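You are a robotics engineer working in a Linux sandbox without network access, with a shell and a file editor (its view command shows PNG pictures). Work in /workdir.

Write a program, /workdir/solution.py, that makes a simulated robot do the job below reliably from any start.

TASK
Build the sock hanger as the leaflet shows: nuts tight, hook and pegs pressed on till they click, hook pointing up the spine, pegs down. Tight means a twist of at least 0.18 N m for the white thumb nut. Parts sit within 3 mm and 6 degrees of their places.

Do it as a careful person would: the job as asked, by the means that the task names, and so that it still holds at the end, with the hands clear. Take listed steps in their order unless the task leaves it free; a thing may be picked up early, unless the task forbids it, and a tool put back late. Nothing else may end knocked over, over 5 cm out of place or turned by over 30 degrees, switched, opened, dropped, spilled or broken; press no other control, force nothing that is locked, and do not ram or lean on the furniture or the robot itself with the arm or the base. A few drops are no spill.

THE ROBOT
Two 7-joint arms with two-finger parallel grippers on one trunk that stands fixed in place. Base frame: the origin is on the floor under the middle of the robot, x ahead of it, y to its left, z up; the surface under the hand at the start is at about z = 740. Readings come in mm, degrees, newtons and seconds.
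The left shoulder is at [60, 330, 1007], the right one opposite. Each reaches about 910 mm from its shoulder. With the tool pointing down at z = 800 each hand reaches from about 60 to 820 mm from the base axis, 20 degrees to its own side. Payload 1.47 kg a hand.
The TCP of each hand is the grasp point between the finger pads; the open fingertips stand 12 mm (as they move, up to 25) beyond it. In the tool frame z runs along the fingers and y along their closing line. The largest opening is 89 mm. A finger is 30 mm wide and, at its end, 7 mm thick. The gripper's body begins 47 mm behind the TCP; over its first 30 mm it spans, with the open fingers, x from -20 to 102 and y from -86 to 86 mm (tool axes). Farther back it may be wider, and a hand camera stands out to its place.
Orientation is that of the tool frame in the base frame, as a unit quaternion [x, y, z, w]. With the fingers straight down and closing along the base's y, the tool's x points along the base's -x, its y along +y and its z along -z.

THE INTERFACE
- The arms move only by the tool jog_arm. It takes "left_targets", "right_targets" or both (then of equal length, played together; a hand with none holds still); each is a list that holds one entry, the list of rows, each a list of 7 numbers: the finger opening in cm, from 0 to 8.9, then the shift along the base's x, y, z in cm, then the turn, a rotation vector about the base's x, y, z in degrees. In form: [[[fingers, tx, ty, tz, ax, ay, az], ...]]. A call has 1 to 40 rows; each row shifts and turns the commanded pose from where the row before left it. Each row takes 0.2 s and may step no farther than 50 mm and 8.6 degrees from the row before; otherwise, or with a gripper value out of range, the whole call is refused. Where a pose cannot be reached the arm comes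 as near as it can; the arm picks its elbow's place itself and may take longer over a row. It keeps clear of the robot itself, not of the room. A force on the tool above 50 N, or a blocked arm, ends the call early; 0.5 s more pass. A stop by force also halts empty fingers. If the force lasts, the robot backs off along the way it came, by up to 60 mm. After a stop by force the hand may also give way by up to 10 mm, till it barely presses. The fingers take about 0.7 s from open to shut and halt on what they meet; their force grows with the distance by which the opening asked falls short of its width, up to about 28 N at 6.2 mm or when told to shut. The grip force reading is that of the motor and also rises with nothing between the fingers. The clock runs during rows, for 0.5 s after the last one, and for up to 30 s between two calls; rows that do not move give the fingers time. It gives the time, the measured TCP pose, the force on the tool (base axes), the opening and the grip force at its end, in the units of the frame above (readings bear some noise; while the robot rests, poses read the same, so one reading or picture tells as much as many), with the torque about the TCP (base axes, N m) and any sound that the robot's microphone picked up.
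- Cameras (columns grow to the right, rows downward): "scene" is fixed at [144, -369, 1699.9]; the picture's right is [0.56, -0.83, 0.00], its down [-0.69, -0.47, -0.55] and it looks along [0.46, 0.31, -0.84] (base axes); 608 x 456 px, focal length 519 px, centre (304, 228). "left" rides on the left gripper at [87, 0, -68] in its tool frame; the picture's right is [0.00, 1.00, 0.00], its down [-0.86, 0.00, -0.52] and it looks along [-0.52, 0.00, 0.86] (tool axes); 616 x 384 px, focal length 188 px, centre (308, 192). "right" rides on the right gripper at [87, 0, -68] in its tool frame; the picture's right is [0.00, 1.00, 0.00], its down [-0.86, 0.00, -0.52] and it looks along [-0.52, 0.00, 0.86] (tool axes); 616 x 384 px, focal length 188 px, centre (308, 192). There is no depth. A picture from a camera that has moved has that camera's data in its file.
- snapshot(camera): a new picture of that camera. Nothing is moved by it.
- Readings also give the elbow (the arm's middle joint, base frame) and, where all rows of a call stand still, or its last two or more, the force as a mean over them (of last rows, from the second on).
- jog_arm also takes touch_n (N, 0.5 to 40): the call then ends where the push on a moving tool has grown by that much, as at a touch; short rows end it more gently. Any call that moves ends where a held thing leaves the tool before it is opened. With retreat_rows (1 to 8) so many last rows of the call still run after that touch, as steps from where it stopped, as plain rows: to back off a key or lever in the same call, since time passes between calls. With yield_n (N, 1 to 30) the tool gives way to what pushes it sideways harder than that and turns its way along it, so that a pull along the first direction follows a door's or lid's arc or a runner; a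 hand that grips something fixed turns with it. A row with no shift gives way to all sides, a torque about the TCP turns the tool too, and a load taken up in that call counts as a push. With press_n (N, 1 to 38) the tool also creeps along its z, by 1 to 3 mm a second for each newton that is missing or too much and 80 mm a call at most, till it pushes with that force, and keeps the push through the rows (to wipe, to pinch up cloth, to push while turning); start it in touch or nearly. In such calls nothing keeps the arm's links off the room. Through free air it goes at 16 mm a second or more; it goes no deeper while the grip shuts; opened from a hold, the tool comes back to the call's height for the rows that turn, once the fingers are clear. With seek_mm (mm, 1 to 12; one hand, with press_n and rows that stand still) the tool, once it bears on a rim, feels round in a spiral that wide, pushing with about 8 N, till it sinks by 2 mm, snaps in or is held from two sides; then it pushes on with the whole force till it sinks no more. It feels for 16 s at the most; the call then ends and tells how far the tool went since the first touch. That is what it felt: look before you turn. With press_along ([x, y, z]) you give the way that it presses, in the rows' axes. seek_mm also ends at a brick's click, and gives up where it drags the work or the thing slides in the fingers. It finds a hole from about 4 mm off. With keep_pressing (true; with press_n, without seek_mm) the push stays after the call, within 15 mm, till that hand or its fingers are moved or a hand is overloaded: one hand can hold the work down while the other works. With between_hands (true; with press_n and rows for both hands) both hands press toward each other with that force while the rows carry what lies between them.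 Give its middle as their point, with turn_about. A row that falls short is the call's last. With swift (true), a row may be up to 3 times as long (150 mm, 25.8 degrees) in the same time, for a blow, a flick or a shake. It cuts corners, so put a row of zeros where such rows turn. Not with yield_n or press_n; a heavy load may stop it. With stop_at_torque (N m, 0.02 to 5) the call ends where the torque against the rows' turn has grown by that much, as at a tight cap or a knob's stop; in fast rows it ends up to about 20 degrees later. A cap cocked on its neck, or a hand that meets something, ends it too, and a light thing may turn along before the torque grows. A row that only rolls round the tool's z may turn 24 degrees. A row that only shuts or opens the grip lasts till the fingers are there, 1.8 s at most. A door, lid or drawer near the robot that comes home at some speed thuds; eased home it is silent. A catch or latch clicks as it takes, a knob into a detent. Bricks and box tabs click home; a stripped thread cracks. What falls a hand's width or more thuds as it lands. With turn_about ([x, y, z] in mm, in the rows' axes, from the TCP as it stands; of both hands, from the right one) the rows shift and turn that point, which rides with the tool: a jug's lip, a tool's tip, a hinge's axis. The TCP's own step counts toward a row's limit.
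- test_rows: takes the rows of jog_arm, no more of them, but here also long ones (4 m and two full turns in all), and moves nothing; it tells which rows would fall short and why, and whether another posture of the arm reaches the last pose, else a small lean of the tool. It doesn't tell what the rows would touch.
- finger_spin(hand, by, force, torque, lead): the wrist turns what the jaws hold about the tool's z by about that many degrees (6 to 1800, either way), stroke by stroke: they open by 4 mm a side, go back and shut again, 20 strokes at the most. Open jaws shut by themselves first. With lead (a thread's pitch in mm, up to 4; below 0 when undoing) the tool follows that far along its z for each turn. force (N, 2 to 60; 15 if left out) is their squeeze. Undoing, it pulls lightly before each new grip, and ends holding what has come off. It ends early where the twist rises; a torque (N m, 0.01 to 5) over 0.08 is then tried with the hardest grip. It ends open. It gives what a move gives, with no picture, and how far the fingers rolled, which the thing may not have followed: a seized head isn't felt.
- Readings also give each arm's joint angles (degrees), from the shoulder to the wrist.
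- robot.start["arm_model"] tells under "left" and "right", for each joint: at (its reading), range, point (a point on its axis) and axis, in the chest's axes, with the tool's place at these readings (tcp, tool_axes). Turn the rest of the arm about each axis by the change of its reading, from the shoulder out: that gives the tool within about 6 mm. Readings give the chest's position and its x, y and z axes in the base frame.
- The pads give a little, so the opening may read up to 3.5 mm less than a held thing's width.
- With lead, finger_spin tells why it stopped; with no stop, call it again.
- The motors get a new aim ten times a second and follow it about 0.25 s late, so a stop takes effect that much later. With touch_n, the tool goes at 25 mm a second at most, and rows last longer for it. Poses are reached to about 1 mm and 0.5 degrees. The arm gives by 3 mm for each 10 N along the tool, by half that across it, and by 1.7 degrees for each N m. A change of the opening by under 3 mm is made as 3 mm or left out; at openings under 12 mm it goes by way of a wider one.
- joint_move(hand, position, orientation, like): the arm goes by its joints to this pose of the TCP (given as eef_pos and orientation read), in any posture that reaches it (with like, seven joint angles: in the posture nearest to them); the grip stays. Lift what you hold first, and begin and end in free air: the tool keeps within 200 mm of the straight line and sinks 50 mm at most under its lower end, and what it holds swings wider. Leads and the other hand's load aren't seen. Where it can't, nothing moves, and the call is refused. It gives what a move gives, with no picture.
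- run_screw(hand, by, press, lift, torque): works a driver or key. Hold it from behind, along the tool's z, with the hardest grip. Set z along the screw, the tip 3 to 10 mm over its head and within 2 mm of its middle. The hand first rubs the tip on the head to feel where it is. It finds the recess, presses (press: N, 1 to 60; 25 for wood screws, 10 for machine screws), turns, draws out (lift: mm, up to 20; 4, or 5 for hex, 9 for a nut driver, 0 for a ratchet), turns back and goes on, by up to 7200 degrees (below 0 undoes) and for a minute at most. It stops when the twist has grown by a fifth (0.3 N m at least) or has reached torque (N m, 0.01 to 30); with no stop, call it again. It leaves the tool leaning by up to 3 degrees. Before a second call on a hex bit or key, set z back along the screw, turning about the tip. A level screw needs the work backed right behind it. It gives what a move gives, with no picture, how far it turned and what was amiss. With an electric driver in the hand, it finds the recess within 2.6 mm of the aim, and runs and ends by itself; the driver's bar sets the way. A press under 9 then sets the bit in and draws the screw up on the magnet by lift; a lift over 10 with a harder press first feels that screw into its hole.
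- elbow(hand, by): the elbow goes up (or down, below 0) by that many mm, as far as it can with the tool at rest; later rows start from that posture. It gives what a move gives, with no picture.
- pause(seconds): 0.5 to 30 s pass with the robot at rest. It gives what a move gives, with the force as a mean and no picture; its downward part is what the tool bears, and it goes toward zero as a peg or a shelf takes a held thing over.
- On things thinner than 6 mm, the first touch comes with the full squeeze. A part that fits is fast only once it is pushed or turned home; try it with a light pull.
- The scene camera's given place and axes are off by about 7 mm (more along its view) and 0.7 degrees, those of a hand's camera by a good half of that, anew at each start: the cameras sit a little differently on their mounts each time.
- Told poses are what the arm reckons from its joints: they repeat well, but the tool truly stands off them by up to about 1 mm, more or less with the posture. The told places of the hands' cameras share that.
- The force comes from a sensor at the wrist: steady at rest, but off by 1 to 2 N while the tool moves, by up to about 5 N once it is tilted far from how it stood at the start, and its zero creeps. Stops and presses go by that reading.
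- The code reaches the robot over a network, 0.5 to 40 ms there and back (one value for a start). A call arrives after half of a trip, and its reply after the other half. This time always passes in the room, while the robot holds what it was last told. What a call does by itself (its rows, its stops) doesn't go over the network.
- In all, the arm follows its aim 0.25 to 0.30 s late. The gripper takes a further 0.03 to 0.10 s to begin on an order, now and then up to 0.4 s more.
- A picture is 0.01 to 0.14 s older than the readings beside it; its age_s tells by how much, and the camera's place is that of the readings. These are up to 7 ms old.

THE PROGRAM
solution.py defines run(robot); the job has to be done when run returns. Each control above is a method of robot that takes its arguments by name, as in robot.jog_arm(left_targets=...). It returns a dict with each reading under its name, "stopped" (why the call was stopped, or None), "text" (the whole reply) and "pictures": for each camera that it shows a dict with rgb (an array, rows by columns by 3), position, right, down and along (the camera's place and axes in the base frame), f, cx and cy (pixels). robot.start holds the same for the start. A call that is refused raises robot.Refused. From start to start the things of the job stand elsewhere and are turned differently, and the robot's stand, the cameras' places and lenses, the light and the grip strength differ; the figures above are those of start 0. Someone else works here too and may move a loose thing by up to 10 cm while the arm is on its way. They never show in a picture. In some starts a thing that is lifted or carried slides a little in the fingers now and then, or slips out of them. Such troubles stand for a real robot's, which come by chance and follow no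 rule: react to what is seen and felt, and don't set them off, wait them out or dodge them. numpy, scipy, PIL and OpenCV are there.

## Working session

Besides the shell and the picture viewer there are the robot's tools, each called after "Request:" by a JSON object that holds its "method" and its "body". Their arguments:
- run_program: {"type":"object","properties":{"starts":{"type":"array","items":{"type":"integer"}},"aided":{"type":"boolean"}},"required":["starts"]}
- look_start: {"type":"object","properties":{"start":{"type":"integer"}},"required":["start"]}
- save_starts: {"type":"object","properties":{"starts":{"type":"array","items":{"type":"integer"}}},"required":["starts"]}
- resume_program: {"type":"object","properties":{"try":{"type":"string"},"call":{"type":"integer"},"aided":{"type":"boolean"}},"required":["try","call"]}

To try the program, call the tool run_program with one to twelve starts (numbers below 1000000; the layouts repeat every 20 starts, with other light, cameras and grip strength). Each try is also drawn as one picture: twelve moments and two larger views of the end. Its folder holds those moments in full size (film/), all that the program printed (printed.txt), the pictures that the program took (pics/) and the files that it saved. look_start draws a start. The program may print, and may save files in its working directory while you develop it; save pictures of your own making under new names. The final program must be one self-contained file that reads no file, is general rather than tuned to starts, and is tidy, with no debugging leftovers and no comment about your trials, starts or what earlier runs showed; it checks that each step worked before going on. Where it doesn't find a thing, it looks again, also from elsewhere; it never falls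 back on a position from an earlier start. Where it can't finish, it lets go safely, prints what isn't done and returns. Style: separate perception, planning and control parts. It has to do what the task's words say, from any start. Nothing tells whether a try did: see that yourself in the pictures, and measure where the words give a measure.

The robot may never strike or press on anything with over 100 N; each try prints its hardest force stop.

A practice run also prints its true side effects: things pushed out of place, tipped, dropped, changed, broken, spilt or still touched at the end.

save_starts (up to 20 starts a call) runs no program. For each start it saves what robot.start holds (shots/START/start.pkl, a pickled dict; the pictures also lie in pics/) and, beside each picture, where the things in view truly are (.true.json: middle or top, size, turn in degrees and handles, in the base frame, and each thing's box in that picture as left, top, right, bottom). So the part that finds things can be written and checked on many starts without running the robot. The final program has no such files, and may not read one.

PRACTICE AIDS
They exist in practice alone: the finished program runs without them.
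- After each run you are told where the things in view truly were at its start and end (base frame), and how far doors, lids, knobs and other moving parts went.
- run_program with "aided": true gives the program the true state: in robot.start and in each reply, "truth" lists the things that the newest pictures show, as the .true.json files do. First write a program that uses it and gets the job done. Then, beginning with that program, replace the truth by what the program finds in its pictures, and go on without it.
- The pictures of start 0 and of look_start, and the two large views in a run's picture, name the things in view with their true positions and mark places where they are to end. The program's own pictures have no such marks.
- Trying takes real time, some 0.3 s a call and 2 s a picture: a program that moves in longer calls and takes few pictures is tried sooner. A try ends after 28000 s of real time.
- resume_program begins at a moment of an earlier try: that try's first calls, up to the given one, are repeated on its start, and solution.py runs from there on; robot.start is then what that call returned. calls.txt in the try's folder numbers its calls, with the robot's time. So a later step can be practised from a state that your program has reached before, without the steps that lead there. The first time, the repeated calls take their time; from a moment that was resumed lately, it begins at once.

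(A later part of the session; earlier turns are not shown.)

```bash
cd /workdir; cat src/00_head.py src/10_robot.py src/20_parts.py
```

```text
"""Builds the sock hanger of the leaflet: spine, two bars, two nuts, hook, ten pegs.

Lengths are in mm, angles in degrees, poses are 4x4 matrices in the base frame.
The file runs from geometry and part models over perception, planning and control to the job itself.
"""
from collections import namedtuple
from copy import copy
from dataclasses import dataclass, replace
from functools import cache
from itertools import product

import cv2
import numpy as np
from scipy.optimize import least_squares
from scipy.spatial import ConvexHull, cKDTree
from scipy.spatial.transform import Rotation


class Setback(Exception):
    """A step didn't go as planned; the job looks again and tries anew."""


# ======================================================================================================
# Geometry
# ======================================================================================================

UP = np.array([0.0, 0.0, 1.0])


def pose_of(position, rotation=np.eye(3)):
    pose = np.eye(4)
    pose[:3, :3], pose[:3, 3] = rotation, position
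    return pose


def shifted(x=0.0, y=0.0, z=0.0):
    return pose_of((x, y, z))


def turned(axis, angle):
    return pose_of((0, 0, 0), Rotation.from_euler(axis, angle, degrees=True).as_matrix())


def level(x, y, z, yaw):
    return shifted(x, y, z) @ turned('z', yaw)


def twisted(twist):
    return pose_of(twist[:3], Rotation.from_rotvec(twist[3:]).as_matrix())


def nudged(pose, step):
    """The pose shifted and turned about its own origin, both in base axes."""
    return pose_of(pose[:3, 3] + step[:3], Rotation.from_rotvec(step[3:]).as_matrix() @ pose[:3, :3])


def inverse(pose):
    return pose_of(-pose[:3, :3].T @ pose[:3, 3], pose[:3, :3].T)


def apply(pose, points):
    return np.asarray(points, float) @ pose[:3, :3].T + pose[:3, 3]


def bearing(vector):
    return float(np.degrees(np.arctan2(vector[1], vector[0])))


def direction(angle):
    return np.array([np.cos(np.radians(angle)), np.sin(np.radians(angle)), 0.0])


def wrapped(angle):
    return (angle + 180) % 360 - 180


def yaw_of(pose):
    return wrapped(bearing(pose[:3, 1]) - 90)


def tilt_of(pose):
    return float(np.degrees(np.arccos(np.clip(pose[2, 2], -1, 1))))


def gap(a, b):
    """The distance of two points as seen from above."""
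    return float(np.hypot(a[0] - b[0], a[1] - b[1]))


# ======================================================================================================
# The robot's build
# ======================================================================================================

SIDE = {'left': 1, 'right': -1}
SHOULDER = {name: np.array([60.0, 330.0 * side, 1007.0]) for name, side in SIDE.items()}
ARM_SPAN = 649.0                # shoulder to wrist, stretched
WRIST_BEHIND, WRIST_ASIDE = 247.0, 76.0
CAMERA = pose_of((87, 0, -68), np.array([(0, 1, 0), (-0.856, 0, -0.517), (-0.517, 0, 0.856)]).T)
FINGER_HALF_WIDTH, FINGER_THICKNESS = 15.0, 7.0
FINGER_BOXES = 8                # so many of the gripper's boxes make up the fingers
TABLE_Z = 740.0


def fingertip(opening):
    """How far the fingertips stand beyond the TCP; they swing on an arc."""
    return float(np.sqrt(54.7 ** 2 - (opening / 2 - 9) ** 2) - 29.4)


def gripper_boxes(opening):
    """Rows of (low corner, high corner) in the tool frame: fingers, knuckles, body, camera."""
    half, tip = opening / 2, fingertip(opening)
    boxes = []
    for y0, y1, z0, z1 in ((0, FINGER_THICKNESS, -40, 0), (0, 13, -50, -18), (0, 24, -60, -42), (0, 40, -75, -54)):
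        for side in (-1, 1):
            ys = sorted((side * (half + y0), side * (half + y1)))
            boxes.append(((-FINGER_HALF_WIDTH, ys[0], tip + z0), (FINGER_HALF_WIDTH, ys[1], tip + z1)))
    boxes += [((-20, -65, -80), (20, 65, -47)), ((-45, -65, -300), (45, 65, -80)), ((20, -30, -105), (104, 30, -47))]
    return np.array(boxes, float)


def corners_of(box):
    return np.array(list(product(*box.T)))


@cache
def gripper_skin(opening):
    """Points on the edges of the gripper's boxes, in the tool frame."""
    points = []
    for low, high in gripper_boxes(opening):
        for axis in range(3):
            ticks = [(a, b) for a, b in zip(low, high)]
            ticks[axis] = np.linspace(low[axis], high[axis], 2 + int((high[axis] - low[axis]) / 14))
            points += product(*ticks)
    return np.unique(points, axis=0)


class Stance(namedtuple('Stance', 'position facing pitch')):
    """A tool pose whose closing line is level.

    The camera stands out in the direction `facing`; `pitch` swings the fingers from straight down toward it.
    """

    @property
    def pose(self):
        return shifted(*self.position) @ turned('z', self.facing) @ turned('x', 180) @ turned('y', self.pitch)

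    @classmethod
    def placing(cls, tool_point, at, facing, pitch=0.0):
        """The stance in which a point of the tool frame comes to lie at `at`."""
        return cls(np.asarray(at, float) - apply(cls((0, 0, 0), facing, pitch).pose, tool_point), facing, pitch)

    @classmethod
    def near(cls, pose):
        facing = bearing(pose[:3, 1]) + 90
        return cls(pose[:3, 3].copy(), facing, bearing((-pose[2, 2], pose[:3, 2] @ direction(facing))))

    def moved(self, step):
        return self._replace(position=self.position + np.asarray(step, float))

    def raised(self, height):
        return self.moved(UP * height)


def heading(hand, position):
    return bearing(position - SHOULDER[hand])


def reach_to_spare(hand, stance):
    pose = stance.pose
    arm = SHOULDER[hand] - apply(pose, (0, 0, -WRIST_BEHIND))
    along = arm @ pose[:3, 2]
    aside = np.linalg.norm(arm - along * pose[:3, 2]) - WRIST_ASIDE
    return ARM_SPAN - np.hypot(along, aside)


def wrist_roll(hand, stance):
    """About how far the last joint is from the middle of its range, counterclockwise from above."""
    return wrapped(stance.facing - heading(hand, stance.position))


def can_take(hand, stance, spare=8.0):
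    """Whether the arm reaches the stance and stays clear of its own joints' limits and of the other arm."""
    wrist = apply(stance.pose, (0, 0, -WRIST_BEHIND))
    return (reach_to_spare(hand, stance) > spare and gap(wrist, SHOULDER[hand]) > 200
            and abs(wrist_roll(hand, stance)) < 150 - 1.2 * abs(stance.pitch) and stance.position[1] * SIDE[hand] > -200)


# ======================================================================================================
# The kit: every part is a union of convex solids, in its own frame with z = 0 where it lies flat
# ======================================================================================================

BOARD_THICKNESS = 10.0
STUD_Y = {'short': 26.0, 'long': -62.0}
HOOK_PIN_Y = 68.0
PIN_X = {'short': (48.0, 104.0), 'long': (36.0, 85.0, 134.0)}
PIN_Y = -15.0
BAR_HALF_LENGTH = {'short': 114.0, 'long': 144.0}
HUB_HEIGHT, BEAM_HEIGHT = 14.0, 11.8

Solid = namedtuple('Solid', 'corners is_hole', defaults=[False])


def arc(x, y, radius, start=0.0, end=360.0, count=16):
    angles = np.radians(np.linspace(start, end, count, endpoint=end - start < 360))
    return np.c_[x + radius * np.cos(angles), y + radius * np.sin(angles)]


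def rounded(x0, x1, y0, y1, r, count=5):
    return np.vstack([arc(x1 - r, y1 - r, r, 0, 90, count), arc(x0 + r, y1 - r, r, 90, 180, count),
                      arc(x0 + r, y0 + r, r, 180, 270, count), arc(x1 - r, y0 + r, r, 270, 360, count)])


def prism(outline, z0, z1):
    return Solid(np.vstack([np.c_[outline, np.full(len(outline), z)] for z in (z0, z1)]))


def block(x0, x1, y0, y1, z0, z1):
    return prism([(x0, y0), (x1, y0), (x1, y1), (x0, y1)], z0, z1)


def lathe(x, y, profile, count=16):
    """A round solid from (radius, z) pairs."""
    grown = 1 + 3.3 / count ** 2
    return Solid(np.vstack([np.c_[arc(x, y, r * grown, count=count), np.full(count, z)] for r, z in profile]))


def bore(x, y, radius, z0, z1):
    """The dark mouths of a hole."""
    return [lathe(x, y, [(radius, low), (radius, high)])._replace(is_hole=True)
            for low, high in ((z0 - 0.02, z0 + 0.5), (z1 - 0.5, z1 + 0.02))]


def tube(path, z, radius):
    steps = np.diff(path, axis=0)
    steps /= np.linalg.norm(steps, axis=1)[:, None]
    ways = np.vstack([steps[:1], steps[:-1] + steps[1:], steps[-1:]])
    ways /= np.linalg.norm(ways, axis=1)[:, None]
    out, high = arc(0, 0, radius, count=12).T
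    rings = [np.c_[p[0] - out * way[1], p[1] + out * way[0], z + high] for p, way in zip(path, ways)]
    return [Solid(np.vstack(rings[i:i + 2])) for i in range(len(steps))]


def spine_solids():
    solids = [prism(rounded(-11, 11, -78, 78, 6), 0, 4), lathe(0, HOOK_PIN_Y, [(2.7, 2), (2.7, 15.7), (1.9, 16.7)], 12)]
    for y in STUD_Y.values():
        solids += [block(-11, 11, y + side * 9.3, y + side * 12.6, 2, 7.3) for side in (-1, 1)]
        solids.append(lathe(0, y, [(4, 2), (4, 25.4), (2.4, 27)]))
    return solids


def bar_solids(kind):
    solids = [block(-22, 22, -9, 9, 5, HUB_HEIGHT), *bore(0, 0, 4.3, 5, HUB_HEIGHT)]
    section = rounded(-6, 6, 0, BEAM_HEIGHT, 1.5, 2)
    tab = np.vstack([[(-6, -4), (6, -4)], arc(-1, -16, 5, 180, 270, 4), arc(1, -16, 5, 270, 360, 4)])
    for side in (-1, 1):
        solids.append(block(side * 11.5, side * 22, -9, 9, 0, 6))
        solids.append(Solid(np.vstack([np.c_[np.full(len(section), side * x), section]
                                       for x in (20, BAR_HALF_LENGTH[kind])])))
        for x in side * np.array(PIN_X[kind]):
            solids += [prism(tab + (x, 0), 0, 2.3), lathe(x, PIN_Y, [(2.35, 2), (2.35, 11.2)], 12)]
    return solids


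def peg_solids():
    solids = [lathe(0, 0, [(6.3, 2.4), (6.3, 11.2)]), *bore(0, 0, 2.4, 2.4, 11.2), block(-2.3, 2.3, -26.4, -5, 4.5, 9.2)]
    handle = np.array([(6.4, -11.8), (9.7, -11.8), (6.1, -37.6), (3.35, -30.8)])
    jaw = np.array([(3.35, -30.8), (6.1, -37.6), (5.9, -47.4), (3.3, -58), (-0.1, -58), (-0.1, -36.4)])
    return solids + [prism(outline * (side, 1), 0, 11) for outline in (handle, jaw) for side in (-1, 1)]


def hook_solids():
    path = np.vstack([[(0, 15)], arc(0, 47.7, 23, -89.5, 204.5, 13)])
    return [lathe(0, 0, [(9.05, 5.8), (9.05, 16)], 20), *bore(0, 0, 3.05, 5.8, 16),
            block(-4.55, 4.55, 7, 15.9, 6.5, 12.7), *tube(path, 4.8, 4.66)]


def nut_solids():
    return [lathe(0, 0, [(12.3, 0), (12.9, 1.2), (12.9, 17.6)], 24), bore(0, 0, 4.2, 0, 18)[0]]


class Shape:
    """A part's model: what hides what, where its edges show, and points on it for tests of clearance."""

    def __init__(self, colour, solids, weight_at):
        self.colour, self.weight_at = colour, np.array(weight_at, float)
        self.bodies = [solid.corners for solid in solids if not solid.is_hole]
        planes, self.first_plane, shade, samples = [], [], [], []
        for solid in solids:
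            hull = ConvexHull(solid.corners)
            faces = hull.equations[np.unique(hull.equations.round(3), axis=0, return_index=True)[1]]
            self.first_plane.append(len(planes))
            planes += list(faces)
            shade += [0.0 if solid.is_hole else 1.0] * len(faces)
            samples += self._edge_samples(hull)
        self.planes, self.shade = np.array(planes, np.float32), np.array(shade)
        self.owner = np.searchsorted(self.first_plane, np.arange(len(planes)), 'right') - 1
        self.points, self.tangent, self.normal_a, self.normal_b, self.length = map(np.array, zip(*samples))
        self.sharp = (self.normal_a * self.normal_b).sum(1) < 0.75
        self.cloud = self.points[np.unique((self.points / 3).round(), axis=0, return_index=True)[1]]
        corners = np.vstack(self.bodies)
        self.hull = corners[ConvexHull(corners).vertices]
        self.middle = (corners.min(0) + corners.max(0)) / 2
        self.radius = np.linalg.norm(self.hull - self.middle, axis=1).max()

    @staticmethod
    def _edge_samples(hull, spacing=1.5):
        samples, normals = [], hull.equations[:, :3]
        for face, (corners, neighbours) in enumerate(zip(hull.simplices, hull.neighbors)):
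            for opposite, other in enumerate(neighbours):
                if other > face and normals[face] @ normals[other] < 0.9995:
                    a, b = hull.points[np.delete(corners, opposite)]
                    length = np.linalg.norm(b - a)
                    count = max(1, round(length / spacing))
                    samples += [(a + (b - a) * (i + 0.5) / count, (b - a) / length, normals[face], normals[other],
                                 length / count) for i in range(count)]
        return samples

    def cast(self, eye, rays):
        """For each ray the distance to the first hit and the plane that it hits."""
        slope = rays.astype(np.float32) @ self.planes[:, :3].T
        slope[slope == 0] = 1e-9
        depth = -(self.planes[:, :3] @ eye.astype(np.float32) + self.planes[:, 3]) / slope
        enters = np.where(slope < 0, depth, -np.inf)
        near = np.maximum.reduceat(enters, self.first_plane, axis=1)
        far = np.minimum.reduceat(np.where(slope > 0, depth, np.inf), self.first_plane, axis=1)
        near[(near > far) | (near < 0)] = np.inf
        return near.min(1), np.where(self.owner == near.argmin(1)[:, None], enters, -np.inf).argmax(1)

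    def edges(self, eye, up):
        """The edge samples that show: index, way to the darker or outer side, whether outline, seen length."""
        ray = self.points - eye
        distance = np.linalg.norm(ray, axis=1)
        ray /= distance[:, None]
        front_a, front_b = (ray * self.normal_a).sum(1) < 0, (ray * self.normal_b).sum(1) < 0
        side = np.cross(ray, self.tangent)
        size = np.linalg.norm(side, axis=1)
        index = np.flatnonzero(((front_a != front_b) | (front_a & self.sharp)) & (size > 0.3))
        ray, distance, size, side = ray[index], distance[index], size[index], side[index] / size[index, None]
        aside = side * (0.25 / distance)[:, None]
        depth, plane = self.cast(eye, np.vstack([ray + aside, ray - aside]))
        tone = self.shade[plane] * (0.4 + 0.6 * np.clip(self.planes[plane, :3] @ up, 0, 1))
        tone = np.where(np.isfinite(depth), tone, -1).reshape(2, -1)
        behind = depth.reshape(2, -1).min(0) - distance
        shows = (behind > -2.6) & (behind < 3) & (np.abs(tone[0] - tone[1]) > 0.3)
        side *= np.sign(tone[1] - tone[0])[:, None]
        return index[shows], side[shows], tone.min(0)[shows] < 0, (self.length[index] * size)[shows]


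SHAPES = {
    'spine': Shape('white', spine_solids(), (0, -3, 4)),
    'hook': Shape('white', hook_solids(), (2, 36, 6)),
    'nut': Shape('white', nut_solids(), (0, 0, 9)),
    'long': Shape('teal', bar_solids('long'), (0, -1, 6)),
    'short': Shape('teal', bar_solids('short'), (0, -1, 6)),
    'peg': Shape('pink', peg_solids(), (0, -29, 6)),
}


Seat = namedtuple('Seat', 'name kind parent place')

LEAFLET = [Seat('spine', 'spine', None, np.eye(4)),
           *(Seat(f'{bar} bar', bar, 'spine', shifted(y=y)) for bar, y in STUD_Y.items()),
           *(Seat(f'nut of the {bar} bar', 'nut', 'spine', shifted(y=STUD_Y[bar], z=HUB_HEIGHT)) for bar in ('long', 'short')),
           Seat('hook', 'hook', 'spine', shifted(y=HOOK_PIN_Y)),
           *(Seat(f'peg {number} of the {bar} bar', 'peg', f'{bar} bar', shifted(x, PIN_Y)) for bar in PIN_X
             for number, x in enumerate(sorted(side * x for x in PIN_X[bar] for side in (-1, 1)), 1))]

# How high over its seat a part is when it bears on the top of its pin, and when it has slid on as far as it goes.
Fit = namedtuple('Fit', 'entry rest')
FITS = {'short': Fit(22, 0), 'long': Fit(22, 0), 'nut': Fit(13, 7.2), 'hook': Fit(11, 2), 'peg': Fit(9.5, 1.5)}
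# Where the fingertips press a part on, and how far they are open: the hook's pin comes up between them.
PRESSES = {'hook': ((0, 0, 18), 9.0), 'peg': ((0, -9, 12.5), 0.0)}


@dataclass(eq=False)
class Part:
    kind: str
    pose: np.ndarray
    blur: float = np.inf        # mm per pixel of the sharpest picture that it was fitted to
    examined: bool = False      # whether a close look has told which way up and round it lies

    @property
    def shape(self):
        return SHAPES[self.kind]

    @property
    def middle(self):
        return apply(self.pose, self.shape.middle)

    @property
    def cloud(self):
        return apply(self.pose, self.shape.cloud)

    @property
    def hull(self):
        return apply(self.pose, self.shape.hull)

    @property
    def bodies(self):
        return [apply(self.pose, body) for body in self.shape.bodies]

    def at(self, pose):
        return replace(self, pose=pose)
```

```bash
cd /workdir; sed -n 1,330p src/30_perception.py
```

```text
# ======================================================================================================
# Perception: pictures and the fitting of models to them
# ======================================================================================================

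Matches = namedtuple('Matches', 'points pixels normals offset strength length gradient')

# How far a fit may shift (mm) and turn (rad) a part: one that lies on known ground, one that may be tilted,
# the assembly as a hand's camera sees it, and, in tool axes, a part between the fingers.
LYING = (50, 50, 0.01, 1e-4, 1e-4, 1)
ANYHOW = (50, 50, 6, 0.4, 0.4, 1)
UNCALIBRATED = (50, 50, 5, 0.015, 0.015, 1)
ANCHORED = (50, 50, 0.7, 0.003, 0.003, 1)
IN_HAND = (4, 1, 0.7, 0.005, 0.05, 0.03)
SURE = 0.4                      # the share of a part's edges that has to be found for its pose to be trusted
WIDE_SEARCH, NARROW_SEARCH = (5, 4, 3, 2, 1.5, 1.5), (3, 2, 1.5, 1.5)


def square(size):
    return np.ones((size, size), np.uint8)


def fill(mask, corners, value):
    cv2.fillConvexPoly(mask, cv2.convexHull(np.round(corners * 8).clip(-1e5, 1e5).astype(np.int32)), value, shift=3)


def sample(image, pixels, interpolation=cv2.INTER_LINEAR, border=cv2.BORDER_CONSTANT):
    return cv2.remap(image, pixels.astype(np.float32), None, interpolation, borderMode=border)


def without_colour_cast(rgb):
    r, g, b = cv2.split(cv2.GaussianBlur(rgb, (0, 0), 0.7))
    total = r + g + b + 20
    grey = (np.abs(r + b - 2 * g) < 0.08 * total) & (np.abs(r - b) < 0.07 * total) & (total > 140) & (total < 700)
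    if grey.sum() < 500:
        return rgb
    cast = np.median(rgb[grey] / total[grey, None], axis=0)
    return rgb * (cast.mean() / cast)


class Picture:
    """A hand camera's picture: its colour classes and the signals in which the parts' edges show."""

    def __init__(self, shot, mount):
        self.focal, self.centre = shot['f'], np.array([shot['cx'], shot['cy']]) - 0.5
        u, _, vt = np.linalg.svd(np.c_[shot['right'], shot['down'], shot['along']])
        self.told = pose_of(shot['position'], u @ vt)
        self.pose = self.told @ twisted(mount)

        rgb = without_colour_cast(shot['rgb'].astype(np.float32))
        r, g, b = cv2.split(rgb)
        magenta = 4 * (r + b - 2 * g) / (cv2.GaussianBlur(r + g + b, (0, 0), 3) + 30)
        self.signals = {'pink': magenta, 'teal': -magenta, 'white': np.log(b + 12), 'shade': np.log(rgb.mean(2) + 12)}

        r, g, b = cv2.split(cv2.GaussianBlur(rgb, (0, 0), 0.7))
        total = r + g + b + 20
        magenta, yellow, teal = (r + b - 2 * g) / total, (r - b) / total, (g - r) / total
        bright = b > 1.35 * cv2.morphologyEx(b, cv2.MORPH_OPEN, square(65)) + 15
        classes = {'pink': magenta > 0.085, 'teal': teal > 0.055,
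                   'wood': (yellow > 0.06) & (magenta < 0.04) & (magenta > -0.15),
                   'white': bright & (np.abs(magenta) < 0.05) & (np.abs(yellow) < 0.05) & (teal < 0.04)}
        self.classes = {name: cv2.morphologyEx(mask.astype(np.uint8), cv2.MORPH_OPEN, square(2))
                        for name, mask in classes.items()}
        self.clear = np.zeros(r.shape, np.uint8)
        self.clear[2:int(self.centre[1] + 0.69 * self.focal), 2:-2] = 1      # the gripper's body fills the rest

    @property
    def eye(self):
        return self.pose[:3, 3]

    def project(self, points):
        local = (points - self.eye) @ self.pose[:3, :3]
        return self.centre + self.focal * local[..., :2] / np.maximum(local[..., 2:], 1)

    def rays(self, pixels):
        flat = (pixels - self.centre) / self.focal
        return np.concatenate([flat, np.ones_like(flat[..., :1])], -1) @ self.pose[:3, :3].T

    def ground(self, pixels, z):
        rays = self.rays(pixels)
        return self.eye + rays * (z - self.eye[2]) / np.minimum(rays[..., 2:], -1e-3)

    def blur(self, point):
        """Millimetres per pixel at a point on the bench."""
        ray = point - self.eye
        return ray @ ray / self.focal / max(-ray[2], 1)

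    def is_clear(self, points):
        return sample(self.clear, self.project(points)[None], cv2.INTER_NEAREST)[0] > 0

    def silhouette(self, bodies, margin=0):
        mask = np.zeros_like(self.clear)
        for body in bodies:
            if ((body - self.eye) @ self.pose[:3, 2]).min() > 10:
                fill(mask, self.project(body), 1)
        return cv2.dilate(mask, square(2 * margin + 1))

    def behind(self, bodies):
        """This picture with all that the convex bodies hide left out."""
        rest = copy(self)
        rest.clear = self.clear & (1 - self.silhouette(bodies, margin=2))
        return rest

    def around(self, point, radius):
        """This picture with all but a level disc round the point left out."""
        rest = copy(self)
        rest.clear = self.clear & self.silhouette([np.insert(arc(*point[:2], radius), 2, point[2], axis=1)])
        return rest

    def shows(self, part):
        return self.is_clear(part.cloud).mean()

    def cover(self, part):
        """The share of the part's silhouette that has its colour."""
        inside = (self.silhouette(part.bodies) & self.clear) > 0
        return self.classes[part.shape.colour][inside].mean() if inside.any() else 0.0

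    def overlap(self, part):
        """Like `cover`, but the part's colour just outside its silhouette counts against it."""
        inside = self.silhouette(part.bodies)
        around = cv2.dilate(inside, square(2 * int(10 / self.blur(part.middle)) + 1))
        coloured = self.classes[part.shape.colour] & around
        return (inside & coloured & self.clear).sum() / (((inside | coloured) & self.clear).sum() + 1)

    def matches(self, part, reach):
        """For each edge sample of the model, the picture's edge within `reach` pixels across it."""
        shape, rotation = part.shape, part.pose[:3, :3]
        index, side, is_outline, length = shape.edges(apply(inverse(part.pose), self.eye), rotation[2])
        points = apply(part.pose, shape.points[index])
        seen = self.is_clear(points) if len(index) else np.zeros(0, bool)
        if seen.sum() < 5:
            return None
        index, side, is_outline, length, points = (values[seen] for values in (index, side, is_outline, length, points))
        pixels = self.project(points)
        along = self.project(points + 0.1 * shape.tangent[index] @ rotation.T) - pixels
        outward = self.project(points + 0.1 * side @ rotation.T) - pixels
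        normals = np.c_[-along[:, 1], along[:, 0]] / np.maximum(np.linalg.norm(along, axis=1), 1e-9)[:, None]
        normals *= np.sign((outward * normals).sum(1))[:, None]

        steps = np.arange(-reach - 1.5, reach + 1.51, 0.5)
        across = pixels[:, None] + steps[:, None] * normals[:, None]
        colour, shade = (sample(self.signals[name], across, cv2.INTER_CUBIC, cv2.BORDER_REPLICATE)
                         for name in (shape.colour, 'shade'))
        profile = np.where(is_outline[:, None], colour, shade)
        fall = (profile[:, :-4] + profile[:, 1:-3] - profile[:, 3:-1] - profile[:, 4:]) / 2
        before, peak, after, steps = fall[:, :-2], fall[:, 1:-1], fall[:, 2:], steps[3:-3]
        merit = np.where((peak >= before) & (peak > after), peak, 0) * np.exp(-0.5 * (steps / reach) ** 2)
        best = np.arange(len(merit)), merit.argmax(1)
        bend = np.minimum(before[best] - 2 * peak[best] + after[best], -1e-6)
        offset = steps[best[1]] + np.clip(0.25 * (before[best] - after[best]) / bend, -0.25, 0.25)
        strength = np.clip((np.where(merit[best] > 0, peak[best], 0) - 0.04) / 0.2, 0, 1)

        scale = self.focal / ((points - self.eye) @ self.pose[:3, 2])
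        gradient = np.c_[normals, -(normals * (pixels - self.centre)).sum(1) / self.focal] * scale[:, None]
        return Matches(points, pixels, normals, offset, strength, np.minimum(length * scale, 2),
                       gradient @ self.pose[:3, :3].T)


def fit(parts, pictures, freedom, reaches=WIDE_SEARCH, axes=np.eye(3)):
    """Moves the parts as one rigid body until their edges meet those in the pictures."""
    pivot, moved = np.mean([part.middle for part in parts], axis=0), np.zeros(6)
    turned_axes = np.kron(np.eye(2), axes)
    prior = turned_axes @ np.diag(1 / np.square(freedom)) @ turned_axes.T
    for reach in reaches:
        normal, pull = prior.copy(), -prior @ moved
        for part, picture in product(parts, pictures):
            if found := picture.matches(part, reach):
                weight = 0.3 * found.strength * found.length / (1 + (found.offset / (0.35 * reach)) ** 2) ** 2
                jacobian = np.c_[found.gradient, np.cross(found.points - pivot, found.gradient)]
                normal += jacobian.T @ (jacobian * weight[:, None])
                pull += jacobian.T @ (weight * found.offset)
        step = np.linalg.solve(normal, pull)
        motion = nudged(shifted(*pivot), step) @ shifted(*-pivot)
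        for part in parts:
            part.pose = motion @ part.pose
        pivot, moved = pivot + step[:3], moved + step


def slide_onto_colour(parts, picture, within=16.0):
    """Shifts the parts over the ground to where their silhouettes cover most of their colours; returns that share."""
    middle = np.mean([part.middle for part in parts], axis=0)
    reach = int(np.clip(within * picture.focal / np.linalg.norm(middle - picture.eye), 2, 200))
    scores, area = np.zeros((2 * reach + 1, 2 * reach + 1), np.float32), 1
    for part in parts:
        stencil = picture.silhouette(part.bodies)
        left, top, width, height = cv2.boundingRect(stencil)
        area += int(stencil.sum())
        if width:
            colour = np.pad(np.where(picture.clear, picture.classes[part.shape.colour], 0.4), reach)
            scores += cv2.matchTemplate(colour[top:top + height + 2 * reach, left:left + width + 2 * reach].astype(np.float32),
                                        stencil[top:top + height, left:left + width].astype(np.float32), cv2.TM_CCORR)
    steps = np.indices(scores.shape)[::-1].reshape(2, -1).T - reach
    step = steps[np.argmax((scores.ravel() + 1) * (1 - 0.15 * np.linalg.norm(steps, axis=1) / reach))]
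    shift = picture.ground(picture.project(middle) + step, middle[2]) - middle
    for part in parts:
        part.pose = shifted(*shift) @ part.pose
    return scores.max() / area


def slide_in_depth(part, pictures):
    """Moves the part along the first picture's line of sight to where the other pictures show it too."""
    sight = (part.middle - pictures[0].eye) / (part.middle - pictures[0].eye)[2]
    moved = [part.at(shifted(*sight * height) @ part.pose) for height in (0, 4, -4, 8, -8, 12, -12, 17)]
    part.pose = max(moved, key=lambda guess: sum(picture.overlap(guess) for picture in pictures[1:])).pose


def agreement(parts, pictures):
    """The share of the models' visible edges that the pictures bear out."""
    found = [matches for part, picture in product(parts, pictures) if (matches := picture.matches(part, 1.5))]
    borne_out = sum((m.length * np.minimum(2 * m.strength, 1) * np.exp(-(m.offset / 0.8) ** 2)).sum() for m in found)
    return borne_out / (sum(m.length.sum() for m in found) + 20)


def ring_evidence(part, picture):
    """Above zero where a peg's spring ring cuts across the pink of its handles as it should, below where it doesn't."""
    sight = picture.eye - part.middle
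    if part.kind != 'peg' or picture.blur(part.middle) > 1.3 or sight @ part.pose[:3, 2] < 0.6 * np.linalg.norm(sight):
        return 0.0
    handles = np.array([[(side * 5.3, -26.7, 11.4), (side * 4.85, -29.3, 11.4), (side * 4.4, -31.9, 11.4)]
                        for side in (-1, 1)])
    before, crossing, after = sample(picture.signals['pink'], picture.project(apply(part.pose, handles))).mean(0)
    dip = 1 - 2 * crossing / max(before + after, 0.1)
    return float(np.clip(2 * (dip - 0.12), -0.2, 0.2))


def merit(part, pictures):
    ring = max((ring_evidence(part, picture) for picture in pictures), key=abs)
    return agreement([part], pictures) + np.mean([picture.overlap(part) for picture in pictures]) + ring


def best_fit(guesses, pictures, freedom):
    for guess in guesses:
        slide_onto_colour([guess], pictures[0])
        fit([guess], pictures, freedom)
    return max(guesses, key=lambda guess: merit(guess, pictures))


def refit_held(held, tool, picture):
    """The part between the fingers, in the tool frame, as the picture shows it; None if it doesn't."""
    guesses = [held.at(tool @ shifted(x=slide) @ held.pose) for slide in (0, 5, -5, 10, -10)]
    for guess in guesses:
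        fit([guess], [picture], IN_HAND, axes=tool[:3, :3])
    best = max(guesses, key=lambda guess: agreement([guess], [picture]) + 0.05 * (guess is guesses[0]))
    return held.at(inverse(tool) @ best.pose) if agreement([best], [picture]) > 0.75 * SURE else None


@cache
def stencils(kind, cell):
    """The part's outline from above, about its middle, at yaws fine enough for a first guess."""
    shape = SHAPES[kind]
    half = int(shape.radius / cell) + 1
    found = []
    for yaw in np.linspace(0, 360, 1 if kind == 'nut' else 2 * int(shape.radius * 0.45), endpoint=False):
        stencil = np.zeros((2 * half + 1, 2 * half + 1), np.float32)
        for body in shape.bodies:
            fill(stencil, apply(turned('z', yaw), body - shape.middle)[:, :2] / cell + half, 1)
        found.append((yaw, stencil))
    return found


def explain_blob(picture, blob, kinds, bench, cell=2.5):
    """The parts, lying flat, whose outlines make up a blob of their colour."""
    z = bench.board_z + 3
    spots = picture.ground(np.argwhere(blob)[:, ::-1], z)
    margin = max(SHAPES[kind].radius for kind in kinds) + 10
    low, high = spots.min(0) - margin, spots.max(0) + margin
    x, y = np.meshgrid(np.arange(low[0], high[0], cell), np.arange(low[1], high[1], cell))
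    cells = np.dstack([x, y, np.full_like(x, z)])
    votes = sample(np.where(blob, 1, -0.7 * picture.clear).astype(np.float32), picture.project(cells))
    parts = []
    while len(parts) < 4:
        ranked = []
        for kind in kinds:
            for yaw, stencil in stencils(kind, cell):
                _, score, _, (column, row) = cv2.minMaxLoc(cv2.matchTemplate(votes, stencil, cv2.TM_CCORR))
                if score > 0.2 * stencil.sum():
                    ranked.append((score, kind, yaw, row, column, stencil))
        if not ranked:
            break
        _, kind, yaw, row, column, stencil = max(ranked, key=lambda entry: entry[0])
        size = len(stencil)
        votes[row:row + size, column:column + size][cv2.dilate(stencil, square(5)) > 0] = -0.2
        guesses = [bench.laid(kind, turned('z', yaw + flip), picture.eye, cells[row + size // 2, column + size // 2])
                   for flip in (0, 180)]
        parts.append(best_fit(guesses, [picture], LYING))
    return parts


def sightings(pictures, parts):
    """Which points of which part show where in which picture, however far off the camera's told place is."""
    found = []
    for (view, picture), (index, part) in product(enumerate(pictures), enumerate(parts)):
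        if picture.blur(part.middle) < 2.6 and picture.shows(part) > 0.45:
            guesses = [part.at(shifted(z=z) @ part.pose) for z in (-6, 0, 6)]
            fitted = best_fit(guesses, [picture], UNCALIBRATED)
            if agreement([fitted], [picture]) > 0.5:
                edges = picture.matches(fitted, 1.5)
                found.append((view, index, apply(inverse(fitted.pose), edges.points),
                              edges.pixels + edges.normals * edges.offset[:, None], edges.normals,
                              0.5 * np.sqrt(edges.strength * edges.length)))
    return found


def calibrate(pictures, parts):
    """A camera's true seat on its hand, from level parts that it saw from several sides; None if it saw too few."""
    def residuals(values):
        slacks, places = np.split(values[6:].reshape(-1, 3), [len(pictures)])
        errors = [2 * slacks.ravel(), 0.01 * places.ravel(), 0.1 * values[:3], 50 * values[3:6]]
        for view, index, points, pixels, normals, weight in seen:
            picture, (x, y, yaw) = pictures[view], places[index]
            camera = shifted(*slacks[view]) @ picture.told @ twisted(values[:6])
            local = apply(inverse(camera) @ parts[index].pose @ level(x, y, 0, yaw), points)
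            miss = picture.centre + picture.focal * local[:, :2] / local[:, 2:] - pixels
            errors.append(weight * (miss * normals).sum(1))
        return np.concatenate(errors)

    values = np.zeros(6 + 3 * len(pictures) + 3 * len(parts))
    for _ in range(2):
        seen = sightings(pictures, parts)
        sides = {(index, round(bearing(pictures[view].told[:3, 0]) / 60)) for view, index, *_ in seen}
        if len(sides) - len({index for index, _ in sides}) < 2:
            return None
        values = least_squares(residuals, values, loss='soft_l1', f_scale=0.3, x_scale='jac', max_nfev=15).x
        for picture in pictures:
            picture.pose = picture.told @ twisted(values[:6])
    return values[:6]


# ======================================================================================================
```

```bash
cd /workdir; sed -n 331,640p src/30_perception.py
```

```text
# Perception: the bench and the parts on it
# ======================================================================================================

GRID_CELL, GRID_CORNER, GRID_SIZE = 3.0, np.array([120.0, -900.0]), (600, 330)
LEAFLET_HEIGHT, LEAFLET_LEAN = 275.0, 0.2


def grid_points(z):
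    rows, columns = np.indices(GRID_SIZE)
    return np.dstack([GRID_CORNER[0] + GRID_CELL * columns, GRID_CORNER[1] + GRID_CELL * rows, np.full(GRID_SIZE, z)])


def regions(mask, least_area):
    """The outlines of a grid mask's regions in mm, the largest first."""
    outlines = cv2.findContours(mask.astype(np.uint8), cv2.RETR_EXTERNAL, cv2.CHAIN_APPROX_NONE)[0]
    outlines = [(GRID_CORNER + GRID_CELL * outline[:, 0]).astype(np.float32) for outline in outlines]
    return sorted((outline for outline in outlines if cv2.contourArea(outline) > least_area),
                  key=cv2.contourArea, reverse=True)


def side_planes(outline):
    """Upright planes (normal, offset) round an outline's convex hull, facing outward."""
    return np.insert(ConvexHull(outline).equations, 2, 0.0, axis=1)


def rectangle_planes(outline):
    """The four sides of a rectangular outline, regardless of bumps on them."""
    rough = side_planes(cv2.boxPoints(cv2.minAreaRect(outline)))
    nearest = (outline @ rough[:, :2].T + rough[:, 3]).argmax(1)
    normal = max(rough, key=lambda plane: plane[0])[:2]
    for side in np.flatnonzero(rough[:, 0] < -0.7):
        dx, dy, _, _ = cv2.fitLine(outline[nearest == side], cv2.DIST_L1, 0, 0.01, 0.001).ravel()
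        normal = np.array([dy, -dx]) * np.sign(dy)
    planes = []
    for side, plane in enumerate(rough):
        way = direction(bearing(normal) + 90 * round((bearing(plane) - bearing(normal)) / 90))
        planes.append(np.r_[way, -np.median(outline[nearest == side] @ way[:2])])
    return np.array(planes)


def outside(planes, points):
    """How far the points are outside a convex solid; below zero within it."""
    return (points @ planes[:, :3].T + planes[:, 3]).max(-1)


class Bench:
    """The wooden table, the dark board on it, and what stands in the hands' way: leaflet and side walls."""

    def __init__(self, pictures, board_z):
        self.board_z, self.table_z = board_z, board_z - BOARD_THICKNESS
        cells = grid_points(board_z)
        seen, wood = np.zeros(GRID_SIZE), np.zeros(GRID_SIZE)
        for picture in pictures:
            pixels = picture.project(cells)
            seen += sample(picture.clear, pixels, cv2.INTER_NEAREST)
            wood += sample(picture.classes['wood'] & picture.clear, pixels, cv2.INTER_NEAREST)
        is_wood = cv2.morphologyEx((wood > 0.5 * seen).astype(np.uint8), cv2.MORPH_OPEN, square(3))
        top = regions(is_wood, 20000)
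        if not top:
            raise Setback('the table is not in view')
        self.table = side_planes(np.vstack(top))
        on_table = outside(self.table, cells) < -GRID_CELL

        covered = ((wood <= 0.5 * seen) & on_table).astype(np.uint8)
        boards = regions(cv2.morphologyEx(covered, cv2.MORPH_OPEN, square(25)), 100000)
        if not boards:
            raise Setback('the board is not in view')
        self.board = rectangle_planes(boards[0])
        self.ahead = bearing(max(self.board, key=lambda plane: plane[0]))

        covered[outside(self.board, cells) < 20] = 0
        self.standing = [self._wedge(outline)
                         for outline in regions(cv2.morphologyEx(covered, cv2.MORPH_OPEN, square(11)), 10000)]
        for side in (-90, 90):
            normal = direction(self.ahead + side)
            self.standing.append(np.r_[-normal, (np.vstack(top) @ normal[:2]).max()][None])

    def _wedge(self, outline):
        planes = side_planes(np.vstack([outline, outline + 150 * direction(self.ahead)[:2]]))
        lean = np.where(planes[:, 0] < -0.9, LEAFLET_LEAN, 0)
        planes[:, 2], planes[:, 3] = lean, planes[:, 3] - lean * self.table_z
        return np.vstack([planes, (0, 0, 1, -self.table_z - LEAFLET_HEIGHT)])

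    def ground_z(self, points, margin=0.0):
        return np.where(outside(self.board, points) < margin, self.board_z, self.table_z)

    def room(self, points):
        """The least distance of the points from leaflet and walls."""
        return min(outside(planes, points).min() for planes in self.standing)

    def open_view(self, picture):
        """The pixels that show the table or what lies on it."""
        rows, columns = picture.clear.shape
        ends = picture.ground(np.dstack(np.meshgrid(np.arange(1.5, columns, 4), np.arange(1.5, rows, 4))), self.board_z)
        is_open = outside(self.table, ends) < 8
        for planes, share in product(self.standing[:-2], np.linspace(0.2, 1, 17)):
            is_open &= outside(planes, picture.eye + share * (ends - picture.eye)) > 2
        return cv2.resize(is_open.astype(np.uint8), (columns, rows), interpolation=cv2.INTER_NEAREST) & picture.clear

    def laid(self, kind, attitude, eye, spot):
        """The part in that attitude on the ground, with its middle on the ray from `eye` through `spot`."""
        shape = SHAPES[kind]
        z = self.ground_z(spot) - apply(attitude, shape.hull - shape.middle)[:, 2].min()
        middle = eye + (spot - eye) * (z - eye[2]) / (spot[2] - eye[2])
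        return Part(kind, shifted(*middle) @ attitude @ shifted(*-shape.middle))

    def bears_level(self, part):
        """Whether the part lies wholly on the table, or with its weight well on the board."""
        return (outside(self.board, apply(part.pose, part.shape.weight_at)) < -10
                or outside(self.board, part.cloud).min() > 8)

    def ways_to_lie(self, part):
        """The part as it is and, if it is near the board's edge, leaning on that edge."""
        beyond = part.cloud @ self.board[:, :3].T + self.board[:, 3]
        if beyond.max() < 5 or beyond.max(1).min() > 8:
            return [part]
        edge = self.board[beyond.max(0).argmax()]
        lying = shifted(z=self.board_z - part.hull[:, 2].min()) @ part.pose
        hinge = np.r_[(part.middle - edge[:3] * (edge[:3] @ part.middle + edge[3]))[:2], self.board_z]
        tipping = np.cross(UP, edge[:3]) * np.arcsin(BOARD_THICKNESS / max(beyond.max(), 20))
        return [part, part.at(nudged(shifted(*hinge), np.r_[0, 0, 0, tipping]) @ shifted(*-hinge) @ lying)]


class Scene:
    """What lies where: the loose parts and those that are built in, kept up to date by every picture."""

    def __init__(self, bench):
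        self.bench, self.loose, self.built = bench, [], {}
        self.play = {}      # by how much each bar is swung about its stud

    @property
    def parts(self):
        return self.loose + list(self.built.values())

    @property
    def frame(self):
        return [part for part in self.built.values() if part.kind == 'spine' or part.kind in PIN_X]

    def loose_ones(self, kind):
        return [part for part in self.loose if part.kind == kind]

    def lacks(self, kind):
        return sum(seat.kind == kind for seat in LEAFLET) > sum(part.kind == kind for part in self.parts)

    def build_in(self, seat, pose):
        self.built[seat.name] = Part(seat.kind, pose)
        self._place_assembly(self.built['spine'].pose)

    def take_out(self, seat):
        self.loose.append(self.built.pop(seat.name))

    def update(self, picture, held=None):
        view = picture.behind(held.bodies if held else [])
        whole = view.clear
        view.clear = whole & self.bench.open_view(picture)
        self.follow_assembly(view)
        self.loose = [part for part in self.loose if self._still_there(part, view)]
        if not held:
            self._find_new_parts(view, whole)

    def _place_assembly(self, spine_pose):
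        for seat in LEAFLET:
            if seat.name in self.built:
                base = self.built[seat.parent].pose @ seat.place if seat.parent else spine_pose
                self.built[seat.name].pose = base @ turned('z', self.play.get(seat.name, 0))

    def _bare_frame(self, picture):
        return picture.behind([body for part in self.built.values() if part not in self.frame for body in part.bodies])

    def _frame_in(self, picture, within, swings):
        """Copies of the frame's parts, at most that far shifted and swung, as the picture shows them; else None."""
        trials, spine = [], self.built['spine'].pose
        for swing in swings:
            trial = [part.at(spine @ turned('z', swing) @ inverse(spine) @ part.pose) for part in self.frame]
            trials.append((slide_onto_colour(trial, picture, within) if within else 1, trial))
        trials = [trial for _, trial in sorted(trials, key=lambda entry: -entry[0])[:4]]
        for trial in trials:
            fit(trial, [picture], LYING)
        best = max(trials, key=lambda trial: agreement(trial, [picture]))
        cover = min(picture.cover(part) for part in best[1:] or best)
        return best if agreement(best, [picture]) > (0.7 * SURE if cover > 0.85 else SURE) and cover > 0.5 else None

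    def follow_assembly(self, picture):
        frame = self.frame
        if not frame or picture.blur(frame[0].middle) > 3 or np.mean([picture.shows(part) for part in frame]) < 0.4:
            return
        bare = self._bare_frame(picture)
        found = [self._frame_in(bare, 0, [0]), self._frame_in(bare, 20, range(-8, 9, 2))]
        found = [trial for trial in found if trial] or [self._frame_in(picture, 150, range(-60, 61, 3))]
        if found[0] is None:
            return
        spine, *bars = max(found, key=lambda trial: agreement(trial, [bare]))
        is_sharp = picture.blur(spine.middle) < 1.8
        for bar in bars:
            if is_sharp and bare.shows(bar) > 0.5:
                fit([bar], [bare], LYING, NARROW_SEARCH)
                self.play[f'{bar.kind} bar'] = np.clip(yaw_of(inverse(spine.pose) @ bar.pose), -2.5, 2.5)
        if is_sharp or np.abs(spine.hull - frame[0].hull).max() > 5:
            self._place_assembly(level(*spine.pose[:2, 3], self.bench.board_z, yaw_of(spine.pose)))

    def locate_seat(self, seat, picture):
        """The seat's pose as this very picture shows the frame round it; None if it doesn't show."""
        parent, own = self.built[seat.parent], self.built.get(seat.name)
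        believed = parent.pose @ seat.place
        carriers = [copy(part) for part in (self.frame if parent.kind == 'spine' else [parent]) if part is not own]
        view = self._bare_frame(picture).behind(own.bodies if own else []).around(believed[:3, 3], 100)
        fit(carriers, [view], ANCHORED)
        pose = carriers[0].pose @ seat.place
        return level(*pose[:2, 3], believed[2, 3], yaw_of(pose)) if agreement(carriers, [view]) > 0.75 * SURE else None

    def misfit(self, seat, picture):
        """How far, in mm and degrees, the built part is off its seat; without end if it doesn't show there."""
        place = self.locate_seat(seat, picture)
        if place is None:
            return np.inf, np.inf
        guesses = [Part(seat.kind, place @ turned('z', swing)) for swing in (0, 7, -7)]
        for guess in guesses:
            fit([guess], [picture], ANCHORED)
        best = max(guesses, key=lambda guess: agreement([guess], [picture]))
        if picture.cover(best) < 0.4 or agreement([best], [picture]) < 0.6 * SURE:
            return np.inf, np.inf
        return gap(best.pose[:3, 3], place[:3, 3]), 0 if seat.kind == 'nut' else abs(yaw_of(inverse(place) @ best.pose))

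    def _still_there(self, part, view):
        blur, shown = view.blur(part.middle), view.shows(part)
        if shown < 0.6 or blur > 3.5:
            return True
        may_flip = not part.examined and blur < 0.8 * part.blur
        trial = best_fit(self._guesses(part, view) if may_flip else [copy(part)], [view], LYING)
        has_moved = gap(trial.middle, part.middle) > 2 + 3 * blur
        if view.cover(trial) < 0.5 and agreement([trial], [view]) < SURE:
            return shown < 0.8 or view.cover(part) > 0.3
        if shown > 0.8 and (blur < part.blur or has_moved):
            part.pose, part.blur, part.examined = trial.pose, blur, part.examined and not has_moved
        return True

    def _guesses(self, part, picture, rolls=(0,), swings=(0, 180)):
        """The part where it is, rolled about its length and swung round by these angles."""
        axis = 'x' if part.kind in PIN_X else 'y'
        yaw = bearing(part.pose[:3, 0]) if axis == 'x' else yaw_of(part.pose)
        return [self.bench.laid(part.kind, turned('z', yaw + swing) @ turned(axis, roll), picture.eye, part.middle)
                for roll, swing in product(rolls, swings)]

    def _find_new_parts(self, view, whole):
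        fringe = cv2.dilate(1 - whole, square(3)) > 0
        for colour in ('pink', 'teal', 'white'):
            kinds = [kind for kind in SHAPES if SHAPES[kind].colour == colour and not self._is_used_up(kind)]
            known = [body for part in self.parts if part.shape.colour == colour for body in part.bodies]
            fresh = view.classes[colour] & view.clear & (1 - view.silhouette(known, margin=3))
            count, labels, stats, middles = cv2.connectedComponentsWithStats(cv2.morphologyEx(fresh, cv2.MORPH_CLOSE, square(3)))
            for label in range(1, count if kinds else 0):
                blur = view.blur(view.ground(middles[label], self.bench.board_z))
                if blur > 3.5 or not 200 < stats[label, cv2.CC_STAT_AREA] * blur ** 2 < 30000:
                    continue
                blob = labels == label
                for part in explain_blob(view, blob, kinds, self.bench):
                    may_be_more = part.kind in ('short', 'nut') and (blob & fringe).any()
                    if view.shows(part) > 0.8 and not may_be_more:
                        self._admit(part, view, blur)

    def _is_used_up(self, kind):
        return all(seat.name in self.built for seat in LEAFLET if seat.kind == kind)

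    def _admit(self, part, view, blur):
        if view.cover(part) < 0.5 or (part.shape.colour == 'white' and agreement([part], [view]) < 0.3):
            return
        alike = [other.cloud for other in self.parts if other.shape.colour == part.shape.colour]
        if not alike or (cKDTree(np.vstack(alike)).query(part.cloud)[0] < 5).mean() < 0.5:
            part.blur = blur
            self.loose.append(part)

    def come_to_rest(self, part):
        """How a part that is let go just over the ground is likely to lie: on the side that is nearest to down."""
        attitude = part.pose[:3, :3]
        axis = np.abs(attitude[2]).argmax()
        levelling = Rotation.align_vectors([UP], [attitude[:, axis] * np.sign(attitude[2, axis])])[0].as_matrix()
        return self.bench.laid(part.kind, pose_of((0, 0, 0), levelling @ attitude), part.middle + 1000 * UP, part.middle)

    def lies_flat(self, part, picture):
        """Whether the picture shows the part lying level and face up; if so, it is posed by it."""
        best = best_fit(self._guesses(part, picture, rolls=(0, 180)), [picture], LYING)
        is_flat = tilt_of(best.pose) < 1 and agreement([best], [picture]) > SURE and self.bench.bears_level(best)
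        if is_flat:
            part.pose, part.blur, part.examined = best.pose, picture.blur(best.middle), True
        return is_flat

    def find_attitude(self, part, pictures):
        """Poses a part that may lean, or lie on its side or back, by pictures from several places; False if it can't."""
        if part.kind in ('nut', 'hook'):
            guesses = self._guesses(part, pictures[0], (0, 45, 90, 180), range(0, 360, 30))
        else:
            guesses = self._guesses(part, pictures[0], (0, 30, -30, 90, -90, 180))
        guesses = [way for guess in guesses for way in self.bench.ways_to_lie(guess)]
        for guess in guesses:
            slide_onto_colour([guess], pictures[0])
            slide_in_depth(guess, pictures)
            fit([guess], pictures, ANYHOW)
        guesses = sorted(guesses, key=lambda guess: -merit(guess, pictures))[:5]
        for guess in guesses:
            fit([guess], pictures, ANYHOW)
        best = max(guesses, key=lambda guess: merit(guess, pictures))
        flat = best_fit(self._guesses(best, pictures[0]), pictures, LYING)
        if self.bench.bears_level(flat) and merit(flat, pictures) > merit(best, pictures) - 0.2 * (tilt_of(best.pose) < 25):
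            best = flat
        part.pose, part.blur, part.examined = best.pose, min(picture.blur(best.middle) for picture in pictures), True
        return merit(best, pictures) > 0.9
```

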